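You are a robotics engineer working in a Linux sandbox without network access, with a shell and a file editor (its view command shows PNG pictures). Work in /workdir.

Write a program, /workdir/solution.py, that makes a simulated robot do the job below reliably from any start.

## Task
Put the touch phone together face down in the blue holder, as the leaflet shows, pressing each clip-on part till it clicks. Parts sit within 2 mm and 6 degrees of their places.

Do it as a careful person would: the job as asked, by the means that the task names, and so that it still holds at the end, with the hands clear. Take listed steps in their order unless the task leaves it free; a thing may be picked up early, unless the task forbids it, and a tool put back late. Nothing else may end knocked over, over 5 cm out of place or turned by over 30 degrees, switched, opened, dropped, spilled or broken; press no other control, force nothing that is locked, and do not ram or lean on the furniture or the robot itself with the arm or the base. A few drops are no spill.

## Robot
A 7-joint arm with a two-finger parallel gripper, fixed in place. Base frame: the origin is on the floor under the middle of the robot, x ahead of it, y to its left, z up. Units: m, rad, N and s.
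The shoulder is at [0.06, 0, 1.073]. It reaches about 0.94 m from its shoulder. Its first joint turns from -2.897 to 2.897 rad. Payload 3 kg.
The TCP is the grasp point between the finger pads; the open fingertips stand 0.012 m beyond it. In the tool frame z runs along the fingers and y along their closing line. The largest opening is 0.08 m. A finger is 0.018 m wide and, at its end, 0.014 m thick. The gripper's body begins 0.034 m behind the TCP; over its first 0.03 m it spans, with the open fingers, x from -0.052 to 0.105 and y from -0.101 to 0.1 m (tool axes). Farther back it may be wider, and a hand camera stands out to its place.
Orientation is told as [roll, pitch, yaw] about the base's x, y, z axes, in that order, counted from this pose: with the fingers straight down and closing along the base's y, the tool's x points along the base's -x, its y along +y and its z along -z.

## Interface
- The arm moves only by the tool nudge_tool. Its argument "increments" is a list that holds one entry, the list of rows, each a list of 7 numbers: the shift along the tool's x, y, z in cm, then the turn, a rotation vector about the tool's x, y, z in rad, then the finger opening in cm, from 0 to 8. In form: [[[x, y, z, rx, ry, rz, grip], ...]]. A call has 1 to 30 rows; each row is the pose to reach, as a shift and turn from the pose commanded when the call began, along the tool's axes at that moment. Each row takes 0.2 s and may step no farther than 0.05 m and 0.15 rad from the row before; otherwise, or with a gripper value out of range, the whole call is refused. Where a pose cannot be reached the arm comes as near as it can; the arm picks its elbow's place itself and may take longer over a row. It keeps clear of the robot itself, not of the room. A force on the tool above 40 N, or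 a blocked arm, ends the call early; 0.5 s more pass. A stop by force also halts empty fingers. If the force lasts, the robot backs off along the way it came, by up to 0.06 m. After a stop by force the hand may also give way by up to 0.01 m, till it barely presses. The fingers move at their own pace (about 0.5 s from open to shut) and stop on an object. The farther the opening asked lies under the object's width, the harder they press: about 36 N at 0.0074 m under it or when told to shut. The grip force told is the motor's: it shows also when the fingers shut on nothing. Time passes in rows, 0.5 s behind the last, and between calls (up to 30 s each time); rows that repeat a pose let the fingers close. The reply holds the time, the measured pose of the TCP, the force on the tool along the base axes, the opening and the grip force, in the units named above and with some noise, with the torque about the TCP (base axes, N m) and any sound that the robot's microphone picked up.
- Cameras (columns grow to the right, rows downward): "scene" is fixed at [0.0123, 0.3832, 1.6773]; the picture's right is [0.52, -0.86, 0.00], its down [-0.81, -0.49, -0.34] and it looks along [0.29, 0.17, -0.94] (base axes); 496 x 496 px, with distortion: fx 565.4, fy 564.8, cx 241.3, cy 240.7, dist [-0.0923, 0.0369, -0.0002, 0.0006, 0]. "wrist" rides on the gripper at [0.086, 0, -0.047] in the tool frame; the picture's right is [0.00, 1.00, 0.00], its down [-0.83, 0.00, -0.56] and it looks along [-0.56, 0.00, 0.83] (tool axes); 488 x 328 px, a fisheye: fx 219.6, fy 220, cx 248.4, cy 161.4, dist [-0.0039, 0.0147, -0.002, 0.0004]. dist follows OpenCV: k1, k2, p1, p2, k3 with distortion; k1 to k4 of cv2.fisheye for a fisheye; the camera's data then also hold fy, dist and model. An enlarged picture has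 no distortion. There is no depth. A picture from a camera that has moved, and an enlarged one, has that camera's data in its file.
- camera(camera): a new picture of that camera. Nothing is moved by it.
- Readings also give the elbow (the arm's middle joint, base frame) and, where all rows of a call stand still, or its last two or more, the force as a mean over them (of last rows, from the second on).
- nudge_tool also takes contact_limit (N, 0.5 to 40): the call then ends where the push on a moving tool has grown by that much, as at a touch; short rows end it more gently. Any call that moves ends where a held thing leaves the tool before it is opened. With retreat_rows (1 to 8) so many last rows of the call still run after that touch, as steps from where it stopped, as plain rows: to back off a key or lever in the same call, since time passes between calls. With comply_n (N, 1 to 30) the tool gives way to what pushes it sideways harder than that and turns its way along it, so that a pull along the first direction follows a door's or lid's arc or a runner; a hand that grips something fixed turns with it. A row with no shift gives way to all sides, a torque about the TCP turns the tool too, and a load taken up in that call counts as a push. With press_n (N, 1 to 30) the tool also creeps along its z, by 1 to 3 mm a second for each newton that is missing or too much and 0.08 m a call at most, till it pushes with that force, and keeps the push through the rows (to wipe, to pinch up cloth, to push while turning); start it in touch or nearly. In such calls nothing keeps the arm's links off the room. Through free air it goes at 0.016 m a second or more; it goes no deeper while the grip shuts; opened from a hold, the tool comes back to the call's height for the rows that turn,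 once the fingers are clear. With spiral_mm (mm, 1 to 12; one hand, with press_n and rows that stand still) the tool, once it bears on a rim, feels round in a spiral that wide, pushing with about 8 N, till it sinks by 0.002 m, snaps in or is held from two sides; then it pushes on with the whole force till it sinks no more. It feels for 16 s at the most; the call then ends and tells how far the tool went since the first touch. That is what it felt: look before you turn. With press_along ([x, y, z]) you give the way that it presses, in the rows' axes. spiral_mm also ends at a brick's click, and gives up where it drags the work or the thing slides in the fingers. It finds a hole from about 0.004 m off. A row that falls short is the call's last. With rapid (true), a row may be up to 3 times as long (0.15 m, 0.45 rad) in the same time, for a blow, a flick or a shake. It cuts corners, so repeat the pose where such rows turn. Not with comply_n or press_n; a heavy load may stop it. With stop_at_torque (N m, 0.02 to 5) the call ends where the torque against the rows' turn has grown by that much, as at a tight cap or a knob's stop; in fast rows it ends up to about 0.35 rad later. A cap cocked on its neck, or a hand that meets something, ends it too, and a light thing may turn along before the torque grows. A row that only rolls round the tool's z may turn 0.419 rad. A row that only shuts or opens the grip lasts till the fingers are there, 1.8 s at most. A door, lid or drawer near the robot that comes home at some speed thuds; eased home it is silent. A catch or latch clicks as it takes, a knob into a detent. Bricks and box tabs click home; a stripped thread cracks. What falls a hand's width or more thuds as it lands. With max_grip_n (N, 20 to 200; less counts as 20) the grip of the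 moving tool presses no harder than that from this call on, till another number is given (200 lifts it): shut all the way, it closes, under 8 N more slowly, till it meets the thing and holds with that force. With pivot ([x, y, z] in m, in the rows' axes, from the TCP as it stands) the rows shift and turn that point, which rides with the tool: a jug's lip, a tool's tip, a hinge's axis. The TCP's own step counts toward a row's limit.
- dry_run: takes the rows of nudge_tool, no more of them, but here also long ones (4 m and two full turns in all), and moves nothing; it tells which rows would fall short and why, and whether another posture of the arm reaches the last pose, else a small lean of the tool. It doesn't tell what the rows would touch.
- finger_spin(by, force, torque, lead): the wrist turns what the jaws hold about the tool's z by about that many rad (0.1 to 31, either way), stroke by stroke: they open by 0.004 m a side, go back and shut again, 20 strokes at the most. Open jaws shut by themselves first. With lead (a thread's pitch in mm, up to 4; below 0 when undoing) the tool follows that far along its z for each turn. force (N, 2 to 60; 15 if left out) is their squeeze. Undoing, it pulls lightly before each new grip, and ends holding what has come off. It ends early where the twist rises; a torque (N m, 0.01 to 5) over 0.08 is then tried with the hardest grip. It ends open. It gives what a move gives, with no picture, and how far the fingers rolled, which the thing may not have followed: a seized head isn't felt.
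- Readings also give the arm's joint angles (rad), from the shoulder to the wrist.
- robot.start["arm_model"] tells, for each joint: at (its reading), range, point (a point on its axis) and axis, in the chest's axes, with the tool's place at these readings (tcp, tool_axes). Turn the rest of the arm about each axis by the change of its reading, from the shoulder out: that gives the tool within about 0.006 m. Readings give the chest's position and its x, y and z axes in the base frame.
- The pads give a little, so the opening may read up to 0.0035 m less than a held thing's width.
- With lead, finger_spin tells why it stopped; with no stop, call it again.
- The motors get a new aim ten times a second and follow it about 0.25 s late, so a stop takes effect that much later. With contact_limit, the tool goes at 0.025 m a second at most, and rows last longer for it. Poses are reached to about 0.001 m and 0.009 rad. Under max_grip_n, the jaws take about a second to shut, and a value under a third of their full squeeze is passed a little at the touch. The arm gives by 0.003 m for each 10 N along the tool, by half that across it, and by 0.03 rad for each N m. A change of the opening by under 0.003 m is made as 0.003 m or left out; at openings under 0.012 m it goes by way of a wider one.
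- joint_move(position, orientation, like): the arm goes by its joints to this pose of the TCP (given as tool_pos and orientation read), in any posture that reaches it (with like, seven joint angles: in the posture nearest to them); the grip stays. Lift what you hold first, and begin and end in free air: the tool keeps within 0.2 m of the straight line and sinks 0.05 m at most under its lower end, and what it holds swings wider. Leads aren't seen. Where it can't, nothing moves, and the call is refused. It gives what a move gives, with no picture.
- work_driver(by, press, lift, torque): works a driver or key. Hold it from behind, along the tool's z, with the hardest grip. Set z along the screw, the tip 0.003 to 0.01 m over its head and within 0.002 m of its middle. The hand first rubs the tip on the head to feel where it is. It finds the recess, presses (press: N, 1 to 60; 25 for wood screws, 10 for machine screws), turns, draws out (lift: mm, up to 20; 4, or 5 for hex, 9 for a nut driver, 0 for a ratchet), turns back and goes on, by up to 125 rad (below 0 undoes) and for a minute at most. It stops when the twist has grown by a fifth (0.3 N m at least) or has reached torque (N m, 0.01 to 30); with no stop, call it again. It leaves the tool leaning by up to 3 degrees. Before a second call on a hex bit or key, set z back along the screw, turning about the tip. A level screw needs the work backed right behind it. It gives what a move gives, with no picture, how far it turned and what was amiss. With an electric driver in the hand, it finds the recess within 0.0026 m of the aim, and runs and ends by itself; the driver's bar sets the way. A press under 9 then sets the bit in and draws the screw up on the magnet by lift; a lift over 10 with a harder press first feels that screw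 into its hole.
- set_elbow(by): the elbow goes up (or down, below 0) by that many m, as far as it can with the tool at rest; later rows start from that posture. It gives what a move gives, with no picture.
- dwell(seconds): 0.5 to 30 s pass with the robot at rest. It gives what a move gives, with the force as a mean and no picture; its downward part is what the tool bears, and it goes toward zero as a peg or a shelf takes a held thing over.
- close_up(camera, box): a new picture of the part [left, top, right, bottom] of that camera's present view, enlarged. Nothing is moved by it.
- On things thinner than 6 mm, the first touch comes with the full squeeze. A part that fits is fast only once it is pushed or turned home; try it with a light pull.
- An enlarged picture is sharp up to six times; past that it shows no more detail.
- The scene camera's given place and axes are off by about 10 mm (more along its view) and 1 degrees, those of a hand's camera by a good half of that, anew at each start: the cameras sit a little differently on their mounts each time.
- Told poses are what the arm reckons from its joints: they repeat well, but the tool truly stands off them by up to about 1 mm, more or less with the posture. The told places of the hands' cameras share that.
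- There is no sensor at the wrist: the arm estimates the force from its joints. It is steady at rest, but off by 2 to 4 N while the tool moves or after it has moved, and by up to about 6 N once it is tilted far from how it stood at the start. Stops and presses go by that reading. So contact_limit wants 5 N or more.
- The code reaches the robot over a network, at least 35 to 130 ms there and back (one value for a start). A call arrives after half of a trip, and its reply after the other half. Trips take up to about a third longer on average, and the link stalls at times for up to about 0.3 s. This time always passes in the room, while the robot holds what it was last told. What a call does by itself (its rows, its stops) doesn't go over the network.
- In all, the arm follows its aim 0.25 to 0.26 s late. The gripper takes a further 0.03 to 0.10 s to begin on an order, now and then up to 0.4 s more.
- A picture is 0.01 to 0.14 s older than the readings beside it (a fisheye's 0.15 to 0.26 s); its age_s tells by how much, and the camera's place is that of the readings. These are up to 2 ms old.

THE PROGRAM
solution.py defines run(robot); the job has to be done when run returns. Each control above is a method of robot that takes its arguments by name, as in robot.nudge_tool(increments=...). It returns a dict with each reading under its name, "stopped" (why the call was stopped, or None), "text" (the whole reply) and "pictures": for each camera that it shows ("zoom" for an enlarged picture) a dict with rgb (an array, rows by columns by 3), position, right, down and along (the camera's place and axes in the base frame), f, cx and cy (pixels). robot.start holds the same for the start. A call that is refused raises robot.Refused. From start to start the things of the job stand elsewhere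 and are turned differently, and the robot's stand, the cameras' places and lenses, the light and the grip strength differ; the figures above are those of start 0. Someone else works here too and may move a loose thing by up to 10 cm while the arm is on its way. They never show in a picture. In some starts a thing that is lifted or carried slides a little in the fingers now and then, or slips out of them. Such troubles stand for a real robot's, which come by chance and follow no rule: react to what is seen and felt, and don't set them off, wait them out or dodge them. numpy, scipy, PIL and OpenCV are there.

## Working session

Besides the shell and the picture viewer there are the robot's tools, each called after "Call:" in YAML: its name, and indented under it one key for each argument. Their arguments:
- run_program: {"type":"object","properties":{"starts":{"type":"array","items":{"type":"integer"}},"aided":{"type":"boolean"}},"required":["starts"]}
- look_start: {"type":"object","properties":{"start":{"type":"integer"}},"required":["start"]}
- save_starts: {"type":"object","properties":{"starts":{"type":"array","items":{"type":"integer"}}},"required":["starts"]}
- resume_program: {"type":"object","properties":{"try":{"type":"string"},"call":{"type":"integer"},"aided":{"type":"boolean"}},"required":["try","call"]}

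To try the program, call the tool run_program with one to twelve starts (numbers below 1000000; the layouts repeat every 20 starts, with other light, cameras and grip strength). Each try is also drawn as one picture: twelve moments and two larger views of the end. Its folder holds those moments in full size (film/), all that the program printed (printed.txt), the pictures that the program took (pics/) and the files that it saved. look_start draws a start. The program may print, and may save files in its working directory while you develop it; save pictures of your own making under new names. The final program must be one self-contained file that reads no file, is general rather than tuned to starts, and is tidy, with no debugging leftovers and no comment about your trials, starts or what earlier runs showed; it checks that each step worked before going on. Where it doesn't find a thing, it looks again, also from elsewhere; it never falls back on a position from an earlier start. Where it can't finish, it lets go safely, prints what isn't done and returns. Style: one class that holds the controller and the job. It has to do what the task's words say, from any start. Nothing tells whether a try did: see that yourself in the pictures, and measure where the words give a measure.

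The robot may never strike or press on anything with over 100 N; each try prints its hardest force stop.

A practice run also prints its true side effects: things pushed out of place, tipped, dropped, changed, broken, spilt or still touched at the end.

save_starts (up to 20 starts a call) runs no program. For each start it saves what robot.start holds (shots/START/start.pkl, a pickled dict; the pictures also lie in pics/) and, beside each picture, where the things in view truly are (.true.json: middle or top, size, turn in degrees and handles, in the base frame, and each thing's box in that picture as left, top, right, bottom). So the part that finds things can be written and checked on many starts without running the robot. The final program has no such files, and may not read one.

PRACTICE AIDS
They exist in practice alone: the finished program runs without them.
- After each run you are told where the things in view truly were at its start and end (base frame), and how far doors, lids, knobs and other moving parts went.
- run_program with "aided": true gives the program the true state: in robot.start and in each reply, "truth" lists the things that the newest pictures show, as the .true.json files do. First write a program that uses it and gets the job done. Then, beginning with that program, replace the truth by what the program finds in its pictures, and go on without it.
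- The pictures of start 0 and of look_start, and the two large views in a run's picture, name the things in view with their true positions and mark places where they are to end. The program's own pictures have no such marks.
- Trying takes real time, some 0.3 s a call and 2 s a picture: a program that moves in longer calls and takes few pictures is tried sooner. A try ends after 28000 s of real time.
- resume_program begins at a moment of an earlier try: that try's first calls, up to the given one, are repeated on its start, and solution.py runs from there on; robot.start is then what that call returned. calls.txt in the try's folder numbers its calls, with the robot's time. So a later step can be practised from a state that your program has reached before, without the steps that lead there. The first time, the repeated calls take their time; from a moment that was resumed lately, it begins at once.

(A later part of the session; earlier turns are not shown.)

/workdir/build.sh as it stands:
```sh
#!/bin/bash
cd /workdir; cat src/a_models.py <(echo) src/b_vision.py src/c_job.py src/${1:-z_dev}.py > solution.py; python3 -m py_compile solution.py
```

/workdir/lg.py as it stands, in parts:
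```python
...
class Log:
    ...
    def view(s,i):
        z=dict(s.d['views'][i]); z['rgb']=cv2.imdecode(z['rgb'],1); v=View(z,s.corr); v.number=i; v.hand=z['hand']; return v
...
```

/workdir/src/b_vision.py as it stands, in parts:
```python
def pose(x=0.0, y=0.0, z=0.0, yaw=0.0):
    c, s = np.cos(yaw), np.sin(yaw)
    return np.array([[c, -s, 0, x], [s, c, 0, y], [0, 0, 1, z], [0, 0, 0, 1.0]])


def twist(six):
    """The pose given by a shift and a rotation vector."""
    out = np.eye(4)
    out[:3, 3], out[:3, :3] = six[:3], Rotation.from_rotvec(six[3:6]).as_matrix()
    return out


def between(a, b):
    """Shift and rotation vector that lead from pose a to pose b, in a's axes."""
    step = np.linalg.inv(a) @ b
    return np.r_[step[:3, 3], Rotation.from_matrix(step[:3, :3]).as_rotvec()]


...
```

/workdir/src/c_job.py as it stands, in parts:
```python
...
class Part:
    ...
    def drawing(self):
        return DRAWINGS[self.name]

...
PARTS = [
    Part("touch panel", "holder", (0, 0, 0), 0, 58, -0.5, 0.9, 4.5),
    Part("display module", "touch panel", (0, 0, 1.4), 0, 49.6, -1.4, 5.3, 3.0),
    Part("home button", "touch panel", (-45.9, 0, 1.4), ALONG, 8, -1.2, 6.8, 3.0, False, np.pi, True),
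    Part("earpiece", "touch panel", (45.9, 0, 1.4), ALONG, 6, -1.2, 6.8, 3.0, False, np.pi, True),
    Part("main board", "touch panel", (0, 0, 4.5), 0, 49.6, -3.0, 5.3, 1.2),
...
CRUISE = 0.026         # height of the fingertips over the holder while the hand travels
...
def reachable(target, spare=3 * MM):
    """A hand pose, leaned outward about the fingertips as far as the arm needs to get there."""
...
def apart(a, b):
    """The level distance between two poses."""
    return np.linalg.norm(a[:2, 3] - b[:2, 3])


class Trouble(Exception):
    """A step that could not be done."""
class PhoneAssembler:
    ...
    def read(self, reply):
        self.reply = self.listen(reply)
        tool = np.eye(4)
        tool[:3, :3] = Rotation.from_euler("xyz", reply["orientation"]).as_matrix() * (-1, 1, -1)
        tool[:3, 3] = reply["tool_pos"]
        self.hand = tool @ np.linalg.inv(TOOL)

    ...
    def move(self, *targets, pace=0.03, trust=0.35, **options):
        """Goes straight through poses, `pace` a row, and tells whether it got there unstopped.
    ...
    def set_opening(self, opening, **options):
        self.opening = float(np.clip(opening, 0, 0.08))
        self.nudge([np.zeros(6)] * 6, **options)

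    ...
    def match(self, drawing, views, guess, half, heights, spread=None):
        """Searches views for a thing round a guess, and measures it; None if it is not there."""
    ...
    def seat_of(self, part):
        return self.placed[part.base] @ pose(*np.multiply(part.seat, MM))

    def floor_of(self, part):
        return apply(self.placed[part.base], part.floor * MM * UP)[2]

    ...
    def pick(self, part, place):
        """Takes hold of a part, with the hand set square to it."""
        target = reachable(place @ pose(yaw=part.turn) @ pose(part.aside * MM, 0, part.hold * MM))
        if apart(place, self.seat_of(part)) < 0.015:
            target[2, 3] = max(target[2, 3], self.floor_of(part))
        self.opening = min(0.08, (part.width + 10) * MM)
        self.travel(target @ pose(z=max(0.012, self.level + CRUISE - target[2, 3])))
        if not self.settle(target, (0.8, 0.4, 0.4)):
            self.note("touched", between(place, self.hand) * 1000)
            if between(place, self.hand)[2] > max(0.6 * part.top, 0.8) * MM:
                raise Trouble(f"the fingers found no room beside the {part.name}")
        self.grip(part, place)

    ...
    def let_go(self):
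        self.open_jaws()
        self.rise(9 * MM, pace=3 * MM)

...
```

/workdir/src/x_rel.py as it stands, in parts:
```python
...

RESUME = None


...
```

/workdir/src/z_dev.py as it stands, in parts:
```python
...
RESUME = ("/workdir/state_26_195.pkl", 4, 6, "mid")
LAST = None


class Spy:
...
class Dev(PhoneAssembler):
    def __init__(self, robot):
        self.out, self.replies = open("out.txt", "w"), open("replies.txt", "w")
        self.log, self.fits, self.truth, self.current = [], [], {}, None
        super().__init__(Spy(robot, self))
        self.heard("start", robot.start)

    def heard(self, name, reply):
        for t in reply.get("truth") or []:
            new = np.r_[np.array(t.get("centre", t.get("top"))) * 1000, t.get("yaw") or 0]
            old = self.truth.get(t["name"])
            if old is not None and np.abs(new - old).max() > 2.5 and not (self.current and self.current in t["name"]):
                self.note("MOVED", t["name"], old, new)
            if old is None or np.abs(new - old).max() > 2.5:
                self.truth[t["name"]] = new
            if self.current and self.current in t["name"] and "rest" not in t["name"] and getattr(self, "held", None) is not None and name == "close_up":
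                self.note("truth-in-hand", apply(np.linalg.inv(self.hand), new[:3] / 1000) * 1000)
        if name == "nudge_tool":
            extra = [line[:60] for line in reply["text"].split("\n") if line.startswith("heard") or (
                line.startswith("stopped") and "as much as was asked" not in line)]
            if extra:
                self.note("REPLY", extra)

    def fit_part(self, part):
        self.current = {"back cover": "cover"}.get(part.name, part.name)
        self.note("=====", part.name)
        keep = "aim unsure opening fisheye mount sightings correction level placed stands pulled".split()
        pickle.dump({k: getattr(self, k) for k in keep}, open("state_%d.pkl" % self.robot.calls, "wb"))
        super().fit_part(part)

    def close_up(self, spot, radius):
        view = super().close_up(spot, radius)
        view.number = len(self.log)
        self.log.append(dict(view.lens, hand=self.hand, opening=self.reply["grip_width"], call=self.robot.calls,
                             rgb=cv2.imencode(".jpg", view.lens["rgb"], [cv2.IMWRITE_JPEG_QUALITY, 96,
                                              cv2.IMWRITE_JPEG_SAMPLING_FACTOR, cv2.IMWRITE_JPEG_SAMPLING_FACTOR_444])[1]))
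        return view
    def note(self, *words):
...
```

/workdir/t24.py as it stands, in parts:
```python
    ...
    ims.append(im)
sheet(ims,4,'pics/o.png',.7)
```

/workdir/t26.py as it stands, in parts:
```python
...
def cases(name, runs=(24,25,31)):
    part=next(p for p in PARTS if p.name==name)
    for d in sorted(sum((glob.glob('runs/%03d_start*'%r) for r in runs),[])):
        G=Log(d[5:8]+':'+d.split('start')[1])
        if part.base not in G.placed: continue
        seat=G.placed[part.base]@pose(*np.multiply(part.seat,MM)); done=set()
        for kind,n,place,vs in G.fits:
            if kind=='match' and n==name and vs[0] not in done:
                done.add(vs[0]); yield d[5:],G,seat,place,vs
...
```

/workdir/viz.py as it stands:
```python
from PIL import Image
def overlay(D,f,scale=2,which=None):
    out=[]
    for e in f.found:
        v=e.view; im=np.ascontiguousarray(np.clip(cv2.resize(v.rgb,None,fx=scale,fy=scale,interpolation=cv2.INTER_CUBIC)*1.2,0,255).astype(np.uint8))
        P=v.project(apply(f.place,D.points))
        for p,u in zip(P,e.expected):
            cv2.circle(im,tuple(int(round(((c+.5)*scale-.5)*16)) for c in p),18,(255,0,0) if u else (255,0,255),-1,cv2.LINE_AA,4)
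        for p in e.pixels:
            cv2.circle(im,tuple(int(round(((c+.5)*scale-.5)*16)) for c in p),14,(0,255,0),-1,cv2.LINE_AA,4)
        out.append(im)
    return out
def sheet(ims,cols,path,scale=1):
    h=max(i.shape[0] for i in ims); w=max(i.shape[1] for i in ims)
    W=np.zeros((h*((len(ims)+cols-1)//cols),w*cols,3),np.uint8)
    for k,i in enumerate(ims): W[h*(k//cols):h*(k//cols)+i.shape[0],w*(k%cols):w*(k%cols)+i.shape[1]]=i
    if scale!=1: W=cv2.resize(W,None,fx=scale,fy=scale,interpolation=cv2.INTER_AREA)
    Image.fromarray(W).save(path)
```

```bash
cd /workdir && grep -vE "drift|settle|truth-in" runs/034_start26/out.txt | head -70 | cut -c1-150
```

```text
c1 ===== main board
c15 candidates 0.47[-45.5   2.   -2.   -0. ]
c21 match main board 0.44 [ 1.05 -2.52  3.42  0.33 -1.32 -9.73] q=0.23 w=0.11 fit#0 v7
c33 candidates 0.57[-42.5  -2.5  10.   -0. ]
c39 match main board 0.81 [  0.08   1.46   9.83 -27.36  40.97  10.57] q=0.94 w=0.88 fit#1 v16
c41 touched [-0.37  0.73  1.52  6.11 -1.14  1.17]
c41 TROUBLE the fingers found no room beside the main board [-42.73  -0.27   8.34 -21.22  39.88  11.63]
c44 candidates 0.54[-42.42  -1.04  10.    -0.  ]
c50 match main board 0.81 [  0.02   0.12   9.71 -27.43  40.03  10.38] q=0.93 w=0.86 fit#2 v20
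c53 gripped main board 0.0563 20.30 [-0.6, 0.3, 1.0] [-31.41   0.     3.04]
c53 TROUBLE the main board is not in the fingers [-11.15  -0.39   2.34 -26.19  41.88   9.76]
c57 candidates 0.55[-42.4   -0.92  10.    -0.  ]
c63 match main board 0.81 [  0.09   0.34   9.79 -27.64  41.41   9.98] q=0.94 w=0.88 fit#3 v24
c67 gripped main board 0.0493 20.50 [0.4, 1.1, 0.3] [31.16  0.    2.55]
c68 held main board 0.0493 [ 0.16  0.12  0.   -1.15  3.24  7.3 ] q=0.94 w=0.86 fit#4 v27
c81 match main board 0.80 [ 0.11  0.31  0.13  2.48 -0.46  6.15] q=0.92 w=0.79 fit#5 v28
c84 gripped main board 0.0493 20.10 [-1.0, 0.3, 0.6] [0.17 0.   3.13]
c85 held main board 0.0493 [-0.02 -0.17 -0.1  -3.04  0.22 -0.25] q=0.99 w=0.95 fit#6 v31
c89 hold main board 0.0000 v32
c92 lowered main board False [-0.02  0.36  3.75  2.96  0.21 -4.03] -0.17 [-0.9, 0.9, 0.3]
c100 match main board 0.81 [0.17 0.22 0.15 5.73 0.46 5.91] q=0.93 w=0.85 fit#7 v33
c100 seated main board [0.17 0.22 0.15 5.73 0.46 5.91] 0.31
c100 ===== camera
c104 base main board [ 0.   -0.02  0.01  0.28 -0.51 -0.44] q=0.96 w=0.92 fit#8 v36
c104 candidates 0.71[  98.4 -156.    -2.   200. ] 0.43[ -26.  -22.   -2. -200.] 0.42[-96.  -13.2  -2.  200. ]
c108 match camera 0.83 [ -0.16   0.23   0.08   0.04   0.19 -89.63] q=0.97 w=0.92 fit#9 v38
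c112 gripped camera 0.0081 22.10 [-1.0, 0.0, -1.0] [-0.46  0.   -0.65]
c113 held camera 0.0081 [-0.4  -0.18  0.05 -0.07  3.88 -0.36] q=0.89 w=0.50 fit#10 v40
c117 hold camera 0.0000 v41
c119 lowered camera False [ 0.07  0.13  1.53 -0.07 -0.12 -0.6 ] 0.70 [-1.0, 0.3, 1.0]
c125 match camera 0.73 [0.34 0.19 1.15 1.72 9.12 2.16] q=0.95 w=0.89 fit#11 v42
c125 seated camera [0.34 0.19 1.15 1.72 9.12 2.16] 1.19
c128 press camera 0.63 [-0.5 -0.9  5. ] False
c129 REPLY ['heard: snap']
c129 press camera -0.27 [-1.9 -4.6  9.9] True
c136 match stand 0.77 [-0.15 -0.04  0.62  0.02 -0.5  -0.73] q=0.84 w=0.84 fit#12 v44
c139 stand 0.0358
c140 MOVED panel rest [206. 698. 748. -45.] [227. 719. 748. -45.]
c143 DONE
```

```bash
cd /workdir && python3 - <<'E'
p='src/c_job.py'; s=open(p).read()
a='''        if apart(place, self.seat_of(part)) < 0.015:
            target[2, 3] = max(target[2, 3], self.floor_of(part))
'''
b='''        distance, floor = apart(place, self.seat_of(part)), self.floor_of(part)
        if distance < 0.015 or (distance < part.drawing.radius and place[2, 3] > floor):
            target[2, 3] = max(target[2, 3], floor)
'''
assert s.count(a)==1
open(p,'w').write(s.replace(a,b))
E
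for f in runs/*/out.txt; do awk -v f=$(echo $f | cut -d/ -f2) '/=====/{p=$3" "$4} /TROUBLE.*(left the tool|not lifted|not in the fingers|shifted|slid)/{print f, p, substr($0,1,120)}' $f; done | grep -vE "^03[34]" | cut -c1-160 | head -50; ls runs | cut -c1-3 | uniq -c | tr '\n' ';'
```

```text
009_start5 touch panel c54 TROUBLE the arm was stopped on its way: stopped in row 6: the held thing left the tool; the commanded pose is now th
012_start18 sim card c450 TROUBLE the sim card was not lifted [ 24.08  -9.76  12.03  17.05   6.88 -14.72]
012_start2 inner frame c301 TROUBLE the inner frame has slid in the fingers [-0.15 -0.2  21.11  3.    3.   -3.32]
012_start2 coin motor c389 TROUBLE the coin motor was not lifted [   44.     -13.96    10.31    -7.87    -3.13 -1575.32]
012_start3 memory card c391 TROUBLE the memory card was not lifted [  71.96 -105.17    0.85   -2.      0.01   -5.81]
012_start4 camera  c216 TROUBLE the camera has slid in the fingers [42.66  7.6  22.43 -2.   -0.01  5.66]
012_start4 camera  c236 TROUBLE the camera has slid in the fingers [-180.17 -159.35   25.95   42.     -0.3   -14.34]
012_start4 memory card c410 TROUBLE the memory card has slid in the fingers [  71.99 -104.78   22.83   -3.      0.     -0.34]
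012_start5 display module c131 TROUBLE the display module was not lifted [  0.29   0.49   2.21  -3.03  -2.96 -23.38]
012_start5 display module c149 TROUBLE the display module was not lifted [-177.8   -56.88    0.22   19.02   -1.81   19.65]
012_start5 display module c165 TROUBLE the display module was not lifted [-176.86  -54.28    0.61   12.      1.99   -1.38]
012_start5 display module c182 TROUBLE the display module was not lifted [-177.75  -57.01    0.32   14.     -0.04   -6.37]
012_start5 display module c199 TROUBLE the display module was not lifted [-177.1   -56.39    0.41    7.03    4.96  -11.39]
012_start6 sim card c410 TROUBLE the sim card was not lifted [  46.25 -117.35   -0.7     4.      0.22  108.23]
012_start6 sim card c427 TROUBLE the sim card was not lifted [  47.31 -122.91   -0.9     0.09   -4.     45.23]
012_start6 sim card c444 TROUBLE the sim card was not lifted [  46.41 -122.75   -0.9     2.      0.05   45.23]
012_start6 sim card c462 TROUBLE the sim card was not lifted [  46.8  -121.39    2.      8.96    2.16   35.23]
012_start6 sim card c481 TROUBLE the sim card was not lifted [  46.95 -119.08    1.4     7.06   -4.91   24.25]
012_start6 sim card c499 TROUBLE the sim card was not lifted [  47.07 -115.6     1.7     2.01   -3.99    5.24]
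013_start10 battery  c466 TROUBLE the battery has slid in the fingers [-12.99   0.27  22.25   7.99  -2.02  -6.19]
013_start11 touch panel c57 TROUBLE the arm was stopped on its way: stopped in row 7: the held thing left the tool; the commanded pose is now th
013_start2 memory card c397 TROUBLE the memory card has slid in the fingers [23.81 15.28 22.73  5.    0.    0.51]
025_start26 home button c111 TROUBLE the home button has slid in the fingers [  -46.05    -0.57    17.3      4.71    -1.55 -1563.05]
025_start26 home button c129 TROUBLE the home button has slid in the fingers [  -45.58     0.08    17.7      3.93    10.21 -1571.02]
029_start29 earpiece  c71 TROUBLE the earpiece is not in the fingers [   16.6      0.22     6.85     1.57     1.57 -1567.58]
031_start39 display module c98 TROUBLE the display module was not lifted [-177.79  -96.91    3.54    2.     -5.     -1.92]
031_start41 shield can c270 TROUBLE the shield can has slid in the fingers [-1.2   0.69 18.12  2.01 -7.    2.53]
032_start10 touch panel c55 TROUBLE the touch panel was not lifted [-178.19 -131.02   24.01   -4.      2.      1.31]
032_start26 main board c193 TROUBLE the arm was stopped on its way: stopped in row 13: the held thing left the tool; the commanded pose is now 
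      1 002;      1 003;      1 004;      1 005;      1 006;      1 007;      1 008;      4 009;      1 010;      1 011;     10 012;     10 013;      1 014;      1 015;      1 016;      1 017;      1 018;      2 019;      1 020;      2 023;     12 024;     12 025;      1 026;      1 027;      3 028;      1 029;      6 030;      8 031;      8 032;      1 033;      1 034;
```

```bash
cd /workdir && python3 - <<'E'
p='src/z_dev.py'; s=open(p).read()
import re
s=re.sub(r'\nRESUME = .*','\nRESUME = None',s)
s=s.replace('''LAST = None
''','''LAST = None
DROP = 0.4
''')
s=s.replace('''        self.heard("start", robot.start)
''','''        self.heard("start", robot.start)
        self.rng = np.random.default_rng(int(self.fisheye["rgb"].sum()))
        self.to_drop = [p.name for p in PARTS if self.rng.random() < DROP] if not RESUME else []

    def bring_over(self, part, goal):
        if part.name in self.to_drop:
            self.to_drop.remove(part.name)
            end = pose(z=0.017) @ reachable(goal @ np.linalg.inv(self.held))
            height = self.level + CRUISE
            first, last = (pose(z=max(0.0, height - e[2, 3])) @ e for e in (self.aim, end))
            f = self.rng.uniform(0.1, 0.95)
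            self.move(first, first @ twist(between(first, last) * f), pace=0.016)
            self.note("DROP", part.name, f, between(self.placed["holder"], self.hand)[:3] * 1000)
            self.set_opening(self.reply["grip_width"] + 0.006)
            self.opening = 0
            self.move(first @ twist(between(first, last) * min(1, f + 0.08)), pace=0.016)
            self.set_opening(0)
            raise Trouble("test drop")
        super().bring_over(part, goal)
''')
s=s.replace('''        super().fit_part(part)
''','''        try:
            super().fit_part(part)
        except Trouble as trouble:
            if not DROP or part.name in ("touch panel", "main board", "inner frame"):
                raise
            self.note("FAILED", trouble)
            self.let_go()
''')
open(p,'w').write(s)
E
./build.sh; cp src/c_job.py src/c_job_v8.bak
```

```text
(no output)
```

Call:
run_program:
  starts: [60,61,22,23,24,25]
  aided: true

```text
start 60: the program ran to its end; ended at 1112 s after 658 calls; force stops 1, the hardest at 43 N; side effects: none; picture: runs/035_start60/film.png
truly, at the start (base frame, m): touch panel middle [0.132, 0.695, 0.76], turned -45.0 degrees; white display module middle [0.192, 0.754, 0.757], turned -45.0 degrees; earpiece middle [0.194, 0.607, 0.757], turned -45.0 degrees; home button middle [0.228, 0.573, 0.757], turned -45.0 degrees; main board middle [0.248, 0.811, 0.757], turned -45.0 degrees; ringer middle [0.226, 0.639, 0.758], turned -45.0 degrees; coin motor middle [0.26, 0.605, 0.758], turned -45.0 degrees; shield can middle [0.262, 0.54, 0.757], turned -45.0 degrees; square camera middle [0.296, 0.506, 0.76], turned -45.0 degrees; inner frame middle [0.384, 0.443, 0.759], turned -45.0 degrees; yellow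 sim card middle [0.293, 0.571, 0.756], turned -45.0 degrees; memory card middle [0.327, 0.537, 0.756], turned -45.0 degrees; teal battery middle [0.443, 0.503, 0.758], turned -45.0 degrees; rose gold cover middle [0.501, 0.561, 0.759], turned -45.0 degrees; small parts rest middle [0.261, 0.572, 0.748], turned -45.0 degrees; panel rest middle [0.192, 0.754, 0.748], turned -45.0 degrees
truly, at the end (base frame, m):

start 61: the program ran to its end; ended at 1615 s after 985 calls; force stops 0; side effects: none; picture: runs/035_start61/film.png
truly, at the start (base frame, m): touch panel middle [0.585, 0.348, 0.76], turned -90.0 degrees; white display module middle [0.669, 0.348, 0.757], turned -90.0 degrees; earpiece middle [0.554, 0.234, 0.757], turned -89.0 degrees; home button middle [0.554, 0.186, 0.757], turned -89.0 degrees; main board middle [0.749, 0.348, 0.757], turned -90.0 degrees; ringer middle [0.598, 0.234, 0.758], turned -89.0 degrees; coin motor middle [0.598, 0.186, 0.758], turned -89.0 degrees; shield can middle [0.555, 0.138, 0.757], turned -89.0 degrees; square camera middle [0.556, 0.09, 0.76], turned -89.0 degrees; inner frame middle [0.567, -0.038, 0.759], turned -89.0 degrees; yellow sim card middle [0.599, 0.138, 0.756], turned -89.0 degrees; memory card middle [0.6, 0.09, 0.756], turned -89.0 degrees; teal battery middle [0.651, -0.038, 0.758], turned -89.0 degrees; rose gold cover middle [0.733, -0.037, 0.759], turned -89.0 degrees; small parts rest middle [0.577, 0.162, 0.748], turned -89.0 degrees; panel rest middle [0.669, 0.348, 0.748], turned -90.0 degrees
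truly, at the end (base frame, m): touch panel middle [0.716, 0.171, 0.762], turned -90.0 degrees; white display module middle [0.717, 0.17, 0.761], turned -90.0 degrees; earpiece middle [0.651, 0.158, 0.741], turned 16.0 degrees; main board middle [0.717, 0.171, 0.765], turned -90.0 degrees; ringer middle [0.597, 0.235, 0.758], turned -89.0 degrees; shield can middle [0.554, 0.138, 0.757], turned -89.0 degrees; square camera middle [0.555, 0.091, 0.76], turned -89.0 degrees; inner frame middle [0.567, -0.038, 0.759], turned -89.0 degrees; yellow sim card middle [0.598, 0.139, 0.756], turned -89.0 degrees; memory card middle [0.552, 0.247, 0.748], turned 6.0 degrees; teal battery middle [0.651, -0.038, 0.758], turned -89.0 degrees; rose gold cover middle [0.733, -0.037, 0.759], turned -89.0 degrees; small parts rest middle [0.576, 0.162, 0.748], turned -89.0 degrees; panel rest middle [0.67, 0.347, 0.748], turned -90.0 degrees; frame rest middle [0.651, -0.038, 0.75], turned -89.0 degrees; leaflet middle [0.9, 0.154, 0.873], turned -90.0 degrees
 be brought home")
<run_path>.Trouble: the main board could not be brought home

start 22: the program ran to its end; ended at 2100 s after 1312 calls; force stops 0; side effects: none; picture: runs/035_start22/film.png
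truly, at the start (base frame, m): touch panel middle [0.238, 0.66, 0.76], turned -45.0 degrees; white display module middle [0.298, 0.719, 0.757], turned -45.0 degrees; earpiece middle [0.322, 0.561, 0.757], turned -42.0 degrees; home button middle [0.358, 0.529, 0.757], turned -42.0 degrees; main board middle [0.354, 0.776, 0.757], turned -45.0 degrees; ringer middle [0.352, 0.594, 0.758], turned -42.0 degrees; coin motor middle [0.387, 0.562, 0.758], turned -42.0 degrees; shield can middle [0.394, 0.497, 0.757], turned -42.0 degrees; square camera middle [0.43, 0.465, 0.76], turned -42.0 degrees; inner frame middle [0.506, 0.374, 0.759], turned -52.0 degrees; yellow sim card middle [0.423, 0.53, 0.756], turned -42.0 degrees; memory card middle [0.459, 0.498, 0.756], turned -42.0 degrees; teal battery middle [0.573, 0.425, 0.758], turned -52.0 degrees; rose gold cover middle [0.638, 0.475, 0.759], turned -52.0 degrees; green charging lead middle [0.666, 0.263, 0.742]; red charging lead middle [0.744, 0.185, 0.742]
truly, at the end (base frame, m): touch panel middle [0.456, 0.626, 0.762], turned -45.0 degrees; white display module middle [0.382, 0.68, 0.755], turned -42.0 degrees; inner frame middle [0.456, 0.626, 0.766], turned -45.0 degrees; rose gold cover middle [0.456, 0.626, 0.771], turned -45.0 degrees; small parts rest middle [0.39, 0.53, 0.748], turned -42.0 degrees; panel rest middle [0.289, 0.727, 0.748], turned -42.0 degrees; frame rest middle [0.573, 0.425, 0.75], turned -52.0 degrees; leaflet middle [0.586, 0.756, 0.873], turned -45.0 degrees; green wide plug middle [0.711, 0.345, 0.744], turned -45.0 degrees; green charging lead middle [0.666, 0.263, 0.742]

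start 23: the program ran to its end; ended at 457 s after 253 calls; force stops 0; side effects: none; picture: runs/035_start23/film.png
truly, at the start (base frame, m): touch panel middle [0.026, 0.73, 0.76], turned -45.0 degrees; white display module middle [0.086, 0.79, 0.757], turned -45.0 degrees; earpiece middle [0.088, 0.643, 0.757], turned -45.0 degrees; home button middle [0.122, 0.609, 0.757], turned -45.0 degrees; main board middle [0.142, 0.846, 0.757], turned -45.0 degrees; ringer middle [0.12, 0.674, 0.758], turned -45.0 degrees; coin motor middle [0.153, 0.64, 0.758], turned -45.0 degrees; shield can middle [0.156, 0.575, 0.757], turned -45.0 degrees; square camera middle [0.19, 0.541, 0.76], turned -45.0 degrees; inner frame middle [0.278, 0.479, 0.759], turned -45.0 degrees; yellow sim card middle [0.187, 0.606, 0.756], turned -45.0 degrees; memory card middle [0.221, 0.572, 0.756], turned -45.0 degrees; teal battery middle [0.337, 0.538, 0.758], turned -45.0 degrees; rose gold cover middle [0.395, 0.596, 0.759], turned -45.0 degrees; frame rest middle [0.337, 0.538, 0.75], turned -45.0 degrees; green charging lead middle [0.454, 0.334, 0.742]
truly, at the end (base frame, m): touch panel middle [0.162, 0.705, 0.762], turned -48.0 degrees; white display module middle [0.086, 0.79, 0.757], turned -45.0 degrees; earpiece middle [0.094, 0.654, 0.757], turned -46.0 degrees; home button middle [0.127, 0.62, 0.757], turned -46.0 degrees; main board middle [0.142, 0.846, 0.757], turned -45.0 degrees; ringer middle [0.126, 0.684, 0.758], turned -46.0 degrees; coin motor middle [0.163, 0.657, 0.75], turned 90.0 degrees; shield can middle [0.16, 0.585, 0.757], turned -46.0 degrees; square camera middle [0.193, 0.55, 0.76], turned -46.0 degrees; inner frame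 middle [0.278, 0.479, 0.759], turned -45.0 degrees; yellow sim card middle [0.192, 0.615, 0.756], turned -46.0 degrees; memory card middle [0.225, 0.58, 0.756], turned -46.0 degrees; teal battery middle [0.337, 0.538, 0.758], turned -45.0 degrees; rose gold cover middle [0.395, 0.596, 0.759], turned -45.0 degrees; small parts rest middle [0.159, 0.617, 0.748], turned -46.0 degrees; panel rest middle [0.086, 0.79, 0.748], turned -45.0 degrees
be brought home")
<run_path>.Trouble: the touch panel could not be brought home

start 24: the program ran to its end; ended at 825 s after 468 calls; force stops 1, the hardest at 40 N; side effects: none; picture: runs/035_start24/film.png
truly, at the start (base frame, m): touch panel middle [0.168, 0.66, 0.76], turned -45.0 degrees; white display module middle [0.227, 0.719, 0.757], turned -45.0 degrees; earpiece middle [0.23, 0.572, 0.757], turned -45.0 degrees; home button middle [0.264, 0.538, 0.757], turned -45.0 degrees; main board middle [0.284, 0.776, 0.757], turned -45.0 degrees; ringer middle [0.261, 0.603, 0.758], turned -45.0 degrees; coin motor middle [0.295, 0.569, 0.758], turned -45.0 degrees; shield can middle [0.298, 0.504, 0.757], turned -45.0 degrees; square camera middle [0.332, 0.47, 0.76], turned -45.0 degrees; inner frame middle [0.419, 0.408, 0.759], turned -45.0 degrees; yellow sim card middle [0.329, 0.535, 0.756], turned -45.0 degrees; memory card middle [0.363, 0.501, 0.756], turned -45.0 degrees; teal battery middle [0.479, 0.467, 0.758], turned -45.0 degrees; rose gold cover middle [0.537, 0.525, 0.759], turned -45.0 degrees; green charging lead middle [0.595, 0.263, 0.742]; red charging lead middle [0.673, 0.185, 0.742]
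truly, at the end (base frame, m): touch panel middle [0.386, 0.627, 0.762], turned -45.0 degrees; white display module middle [0.386, 0.627, 0.761], turned -45.0 degrees; earpiece middle [0.418, 0.594, 0.761], turned -45.0 degrees; home button middle [0.327, 0.601, 0.741], turned -77.0 degrees; main board middle [0.337, 0.685, 0.763], turned -58.0 degrees; ringer middle [0.261, 0.603, 0.758], turned -45.0 degrees; coin motor middle [0.295, 0.569, 0.758], turned -45.0 degrees; shield can middle [0.298, 0.504, 0.757], turned -45.0 degrees; square camera middle [0.332, 0.47, 0.76], turned -45.0 degrees; inner frame middle [0.419, 0.408, 0.759], turned -45.0 degrees; yellow sim card middle [0.329, 0.535, 0.756], turned -45.0 degrees; memory card middle [0.363, 0.501, 0.756], turned -45.0 degrees; teal battery middle [0.479, 0.467, 0.758], turned -45.0 degrees; rose gold cover middle [0.537, 0.525, 0.759], turned -45.0 degrees; small parts rest middle [0.296, 0.537, 0.748], turned -45.0 degrees; frame rest middle [0.479, 0.467, 0.75], turned -45.0 degrees
he {part.name} was not found")
<run_path>.Trouble: the main board was not found

start 25: the program ran to its end; ended at 275 s after 156 calls; force stops 0; side effects: none; picture: runs/035_start25/film.png
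truly, at the start (base frame, m): touch panel middle [0.026, 0.73, 0.76], turned -45.0 degrees; white display module middle [0.086, 0.79, 0.757], turned -45.0 degrees; earpiece middle [0.088, 0.643, 0.757], turned -45.0 degrees; home button middle [0.122, 0.609, 0.757], turned -45.0 degrees; main board middle [0.142, 0.846, 0.757], turned -45.0 degrees; ringer middle [0.12, 0.674, 0.758], turned -45.0 degrees; coin motor middle [0.153, 0.64, 0.758], turned -45.0 degrees; shield can middle [0.156, 0.575, 0.757], turned -45.0 degrees; square camera middle [0.19, 0.541, 0.76], turned -45.0 degrees; inner frame middle [0.278, 0.465, 0.759], turned -43.0 degrees; yellow sim card middle [0.187, 0.606, 0.756], turned -45.0 degrees; memory card middle [0.221, 0.572, 0.756], turned -45.0 degrees; teal battery middle [0.335, 0.527, 0.758], turned -43.0 degrees; rose gold cover middle [0.391, 0.587, 0.759], turned -43.0 degrees; frame rest middle [0.335, 0.527, 0.75], turned -43.0 degrees; green charging lead middle [0.454, 0.334, 0.742]
truly, at the end (base frame, m): touch panel middle [0.127, 0.716, 0.762], turned -45.0 degrees; white display module middle [0.086, 0.79, 0.757], turned -45.0 degrees; earpiece middle [0.088, 0.643, 0.757], turned -45.0 degrees; home button middle [0.122, 0.609, 0.757], turned -45.0 degrees; main board middle [0.142, 0.846, 0.757], turned -45.0 degrees; ringer middle [0.122, 0.674, 0.76], turned -45.0 degrees; coin motor middle [0.153, 0.64, 0.758], turned -45.0 degrees; shield can middle [0.156, 0.575, 0.757], turned -45.0 degrees; square camera middle [0.19, 0.541, 0.76], turned -45.0 degrees; inner frame middle [0.278, 0.465, 0.759], turned -43.0 degrees; yellow sim card middle [0.187, 0.606, 0.756], turned -45.0 degrees; memory card middle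 [0.221, 0.572, 0.756], turned -45.0 degrees; teal battery middle [0.335, 0.527, 0.758], turned -43.0 degrees; rose gold cover middle [0.391, 0.587, 0.759], turned -43.0 degrees; small parts rest middle [0.155, 0.607, 0.748], turned -45.0 degrees; panel rest middle [0.086, 0.79, 0.748], turned -45.0 degrees
e {part.name} was not found")
<run_path>.Trouble: the touch panel was not found
```

```bash
cd /workdir; for d in runs/035_start*; do echo "== $d"; awk '/=====/{p=$3" "$4} /DROP|FAILED|BADBASE|DONE/{print substr($0,1,110)} /TROUBLE/{n[p]++} END{for(k in n) printf "%s:%d ",k,n[k]; print ""}' $d/out.txt; done
```

```text
== runs/035_start22
c81 DROP display module 0.69 [-56.05 -14.07  26.15]
c157 FAILED the display module was not found
c327 FAILED the home button could not be brought home
c685 FAILED the earpiece could not be brought home
c759 DROP camera 0.91 [49.35 -4.62 26.45]
c959 DROP coin motor 0.83 [ 36.22 -26.94  26.15]
c1009 FAILED the coin motor was not found
c1027 DROP ringer 0.41 [-49.13 -57.41  26.15]
c1133 DROP battery 0.82 [ 29.17 -11.11  27.15]
c1237 DROP back cover 0.63 [86.46 10.49 28.46]
c1312 DONE
display module:1 back cover:1 coin motor:1 home button:16 ringer :1 battery :1 camera :3 earpiece :15 
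== runs/035_start23
c56 DROP touch panel 0.64 [-63.59 -47.21  26.1 ]
c251 FAILED    job.assemble() |     ~~~~~~~~~~~~^^ |   File "solution.py", line 1257, in assemble |     self.f
touch panel:16 
== runs/035_start24
c81 DROP display module 0.85 [-26.02  -7.    26.33]
c272 DROP home button 0.70 [-18.88 -44.67  26.13]
c340 FAILED the home button was not found
c408 DROP main board 0.68 [-57.83   1.85  26.13]
c456 FAILED ^^^^^^ |   File "solution.py", line 1350, in fit_part |     super().fit_part(part) |     ~~~~~~~~~
display module:12 main board:1 home button:1 
== runs/035_start25
c56 DROP touch panel 0.44 [-99.49 -73.    26.16]
c154 FAILED ^^^^^ |   File "solution.py", line 1350, in fit_part |     super().fit_part(part) |     ~~~~~~~~~~
touch panel:1 
== runs/035_start60
c59 DROP touch panel 0.37 [-112.38  -82.49   26.07]
c106 DROP display module 0.45 [-98.37 -26.3   26.18]
c304 DROP shield can 0.76 [  4.34 -35.6   26.27]
c354 FAILED the arm was stopped on its way: stopped in row 2: the force on the tool passed its limit at 43 N (
c433 DROP ringer 0.87 [-49.25 -14.18  25.97]
c547 DROP battery 0.28 [124.74 -33.67  25.87]
c658 DONE
display module:1 touch panel:1 shield can:1 ringer :1 battery :1 
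== runs/035_start61
c55 DROP touch panel 0.49 [-90.85 -66.84  26.13]
c130 DROP home button 0.26 [ -16.09 -120.34   26.43]
c360 FAILED the home button could not be brought home
c377 DROP earpiece 0.70 [ -9.07 -48.55  25.93]
c696 FAILED the earpiece was not found
c730 DROP main board 0.30 [-123.35    6.73   26.03]
c973 FAILED     job.assemble() |     ~~~~~~~~~~~~^^ |   File "solution.py", line 1257, in assemble |     self.
main board:1 touch panel:1 home button:1 earpiece :6 
```

```bash
cd /workdir && for s in 23 25; do echo "== $s"; sed -n '/DROP/,$p' runs/035_start$s/out.txt | grep -vE "drift|settle|truth-in" | head -22 | cut -c1-150; done; python3 - <<'E'
exec(open('/workdir/lg.py').read())
for s in (23,25):
    G=Log('35:%d'%s); print([(i,v['call']) for i,v in enumerate(G.d['views'])][18:45])
E
```

```text
== 23
c56 DROP touch panel 0.64 [-63.59 -47.21  26.1 ]
c59 TROUBLE test drop [-50.13 -37.19  25.9   -3.     9.    -0.72]
c64 candidates 0.59[-63.33 -58.2   -2.    37.85] 0.40[ -57.33   -7.2    10.   3103.74]
c70 match touch panel 0.72 [  0.76   4.22   1.55 469.22  57.11 -93.6 ] q=0.94 w=0.88 fit#5 v24
c72 touched [-0.51  0.77 27.24 -5.47 -1.11 -3.25]
c72 TROUBLE the fingers found no room beside the touch panel [-61.81 -65.58  23.18 462.35  65.78 -59.71]
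c75 candidates 0.60[-59.73 -52.46 -14.   -75.7 ]
c81 match touch panel 0.76 [ -2.92  -1.64   1.82 473.2   90.19  17.06] q=0.89 w=0.79 fit#6 v28
c82 MOVED coin motor [153. 640. 758. -45.] [154. 640. 758. -49.]
c83 touched [32.61  0.94 27.99 -1.87 -0.14 -2.74]
c83 TROUBLE the fingers found no room beside the touch panel [-28.65 -67.16  21.36 474.36  72.79 -59.82]
c84 MOVED coin motor [154. 640. 758. -49.] [159. 649. 750.  95.]
c86 candidates 0.60[-61.26 -52.38 -14.   -75.7 ]
c92 match touch panel 0.76 [ -1.35  -1.61   2.   475.94  97.59  21.13] q=0.94 w=0.87 fit#7 v32
c94 touched [-33.79   1.02  11.44  -0.15  -5.02   1.14]
c94 TROUBLE the fingers found no room beside the touch panel [-95.57 -57.18  12.58 479.09  74.33 -53.15]
c97 candidates 0.58[-61.23 -52.38 -14.   -75.7 ]
c103 match touch panel 0.46 [ -1.23  -0.59  -2.81 285.34 -24.26  18.2 ] q=0.38 w=0.27 fit#8 v36
c105 candidates 0.55[-64.23 -58.38  -2.    37.85]
c111 match touch panel 0.74 [  1.53   4.94   2.17 488.35  71.86 -80.  ] q=0.92 w=0.81 fit#9 v40
c113 touched [-0.57  0.47 27.79 -3.2   2.62 -1.14]
c113 TROUBLE the fingers found no room beside the touch panel [-61.56 -65.99  23.92 483.63  83.98 -43.27]
== 25
c56 DROP touch panel 0.44 [-99.49 -73.    26.16]
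c59 TROUBLE test drop [-85.44 -62.61  25.86  -2.01   9.     2.59]
c64 candidates 0.58[-97.54 -70.08 -14.   -37.85] 0.41[ -57.04  -88.08  -14.   1400.47]
c70 match touch panel 0.51 [  -0.33   -0.45    0.57 -253.05  147.92   42.78] q=0.52 w=0.35 fit#5 v24
c76 match touch panel 0.26 [  4.06   4.26  10.9  -95.19  67.37 -25.81] q=0.17 w=0.12 fit#6 v27
c78 candidates 0.60[-97.54 -70.08 -14.   -37.85] 0.41[ -58.54  -88.08  -14.   1362.62]
c84 match touch panel 0.53 [   0.1    -0.95    0.45 -240.8   143.29   63.57] q=0.56 w=0.48 fit#7 v31
c92 match touch panel 0.31 [ -8.46  -6.78 -17.86 109.68   7.06 126.79] q=0.14 w=0.10 fit#8 v34
c105 candidates 0.55[ 186.5 -138.5   -2.   100. ] 0.49[ -83.    -78.5    -2.   -133.33] 0.47[-96.5 -71.5  -2.    0. ]
c111 match touch panel 0.50 [  0.49  -2.2    0.81  -1.17  -2.09 -59.69] q=0.46 w=0.04 fit#9 v44
c117 match touch panel 0.38 [-1.3   2.9  -2.51  0.2   3.33 78.1 ] q=0.29 w=0.17 fit#10 v47
c123 match touch panel 0.48 [-0.48  1.86 -1.54 -0.14 -0.39  1.68] q=0.26 w=0.14 fit#11 v50
c135 candidates 0.62[  189.5   -137.     -14.   -3103.74] 0.55[  146.    -137.     -14.   -3103.74] 0.52[ 159.5  -126.5    10.    -37.85]
c141 match touch panel 0.46 [ 11.18   2.39  -1.98 -55.36 -49.84  15.2 ] q=0.39 w=0.22 fit#12 v59
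c147 match touch panel 0.41 [ -11.37    4.75    1.63 -239.15    1.22    1.58] q=0.34 w=0.13 fit#13 v62
c154 match touch panel 0.41 [  2.14  -2.08   9.85 -61.27  31.3  119.11] q=0.22 w=0.16 fit#14 v65
c154 FAILED ^^^^^ |   File "solution.py", line 1350, in fit_part |     super().fit_part(part) |     ~~~~~~~~~~~~~~~~^^^^^^ |   File "solution.py", lin
[(18, 42), (19, 44), (20, 46), (21, 48), (22, 53), (23, 64), (24, 66), (25, 68), (26, 70), (27, 75), (28, 77), (29, 79), (30, 81), (31, 86), (32, 88), (33, 90), (34, 92), (35, 97), (36, 99), (37, 101), (38, 103), (39, 105), (40, 107), (41, 109), (42, 111), (43, 116), (44, 118)]
[(18, 42), (19, 44), (20, 46), (21, 48), (22, 53), (23, 64), (24, 66), (25, 68), (26, 70), (27, 72), (28, 74), (29, 76), (30, 78), (31, 80), (32, 82), (33, 84), (34, 86), (35, 88), (36, 90), (37, 92), (38, 95), (39, 97), (40, 99), (41, 101), (42, 103), (43, 105), (44, 107)]
```

```bash
cd /workdir && cat > t34.py <<'E'
exec(open('lg.py').read())
import re
ims=[]
for d in sorted(glob.glob('runs/%03d_start*'%int(sys.argv[1]))):
    s=d.split('start')[1]; G=Log(sys.argv[1]+':'+s); L=open(d+'/out.txt').read().split('\n')
    for i,l in enumerate(L):
        m=re.match(r'c(\d+) DROP (.*?) 0\.',l)
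        if not m: continue
        end=next((j for j in range(i,len(L)) if '=====' in L[j]),len(L)); ok=not any('FAILED' in x for x in L[i:end])
        k=next(j for j,v in enumerate(G.d['views']) if v['call']>int(m[1]))
        im=np.ascontiguousarray(G.view(k).rgb.astype(np.uint8)); im=cv2.resize(im,(400,400))
        cv2.putText(im,'%s %s v%d %s'%(s,m[2],k,'ok' if ok else 'FAIL'),(4,18),0,.65,(255,0,255),2); ims.append(im)
sheet(ims,5,'pics/o.png',.9)
E
python3 t34.py 35
```

```text
(no output)
```

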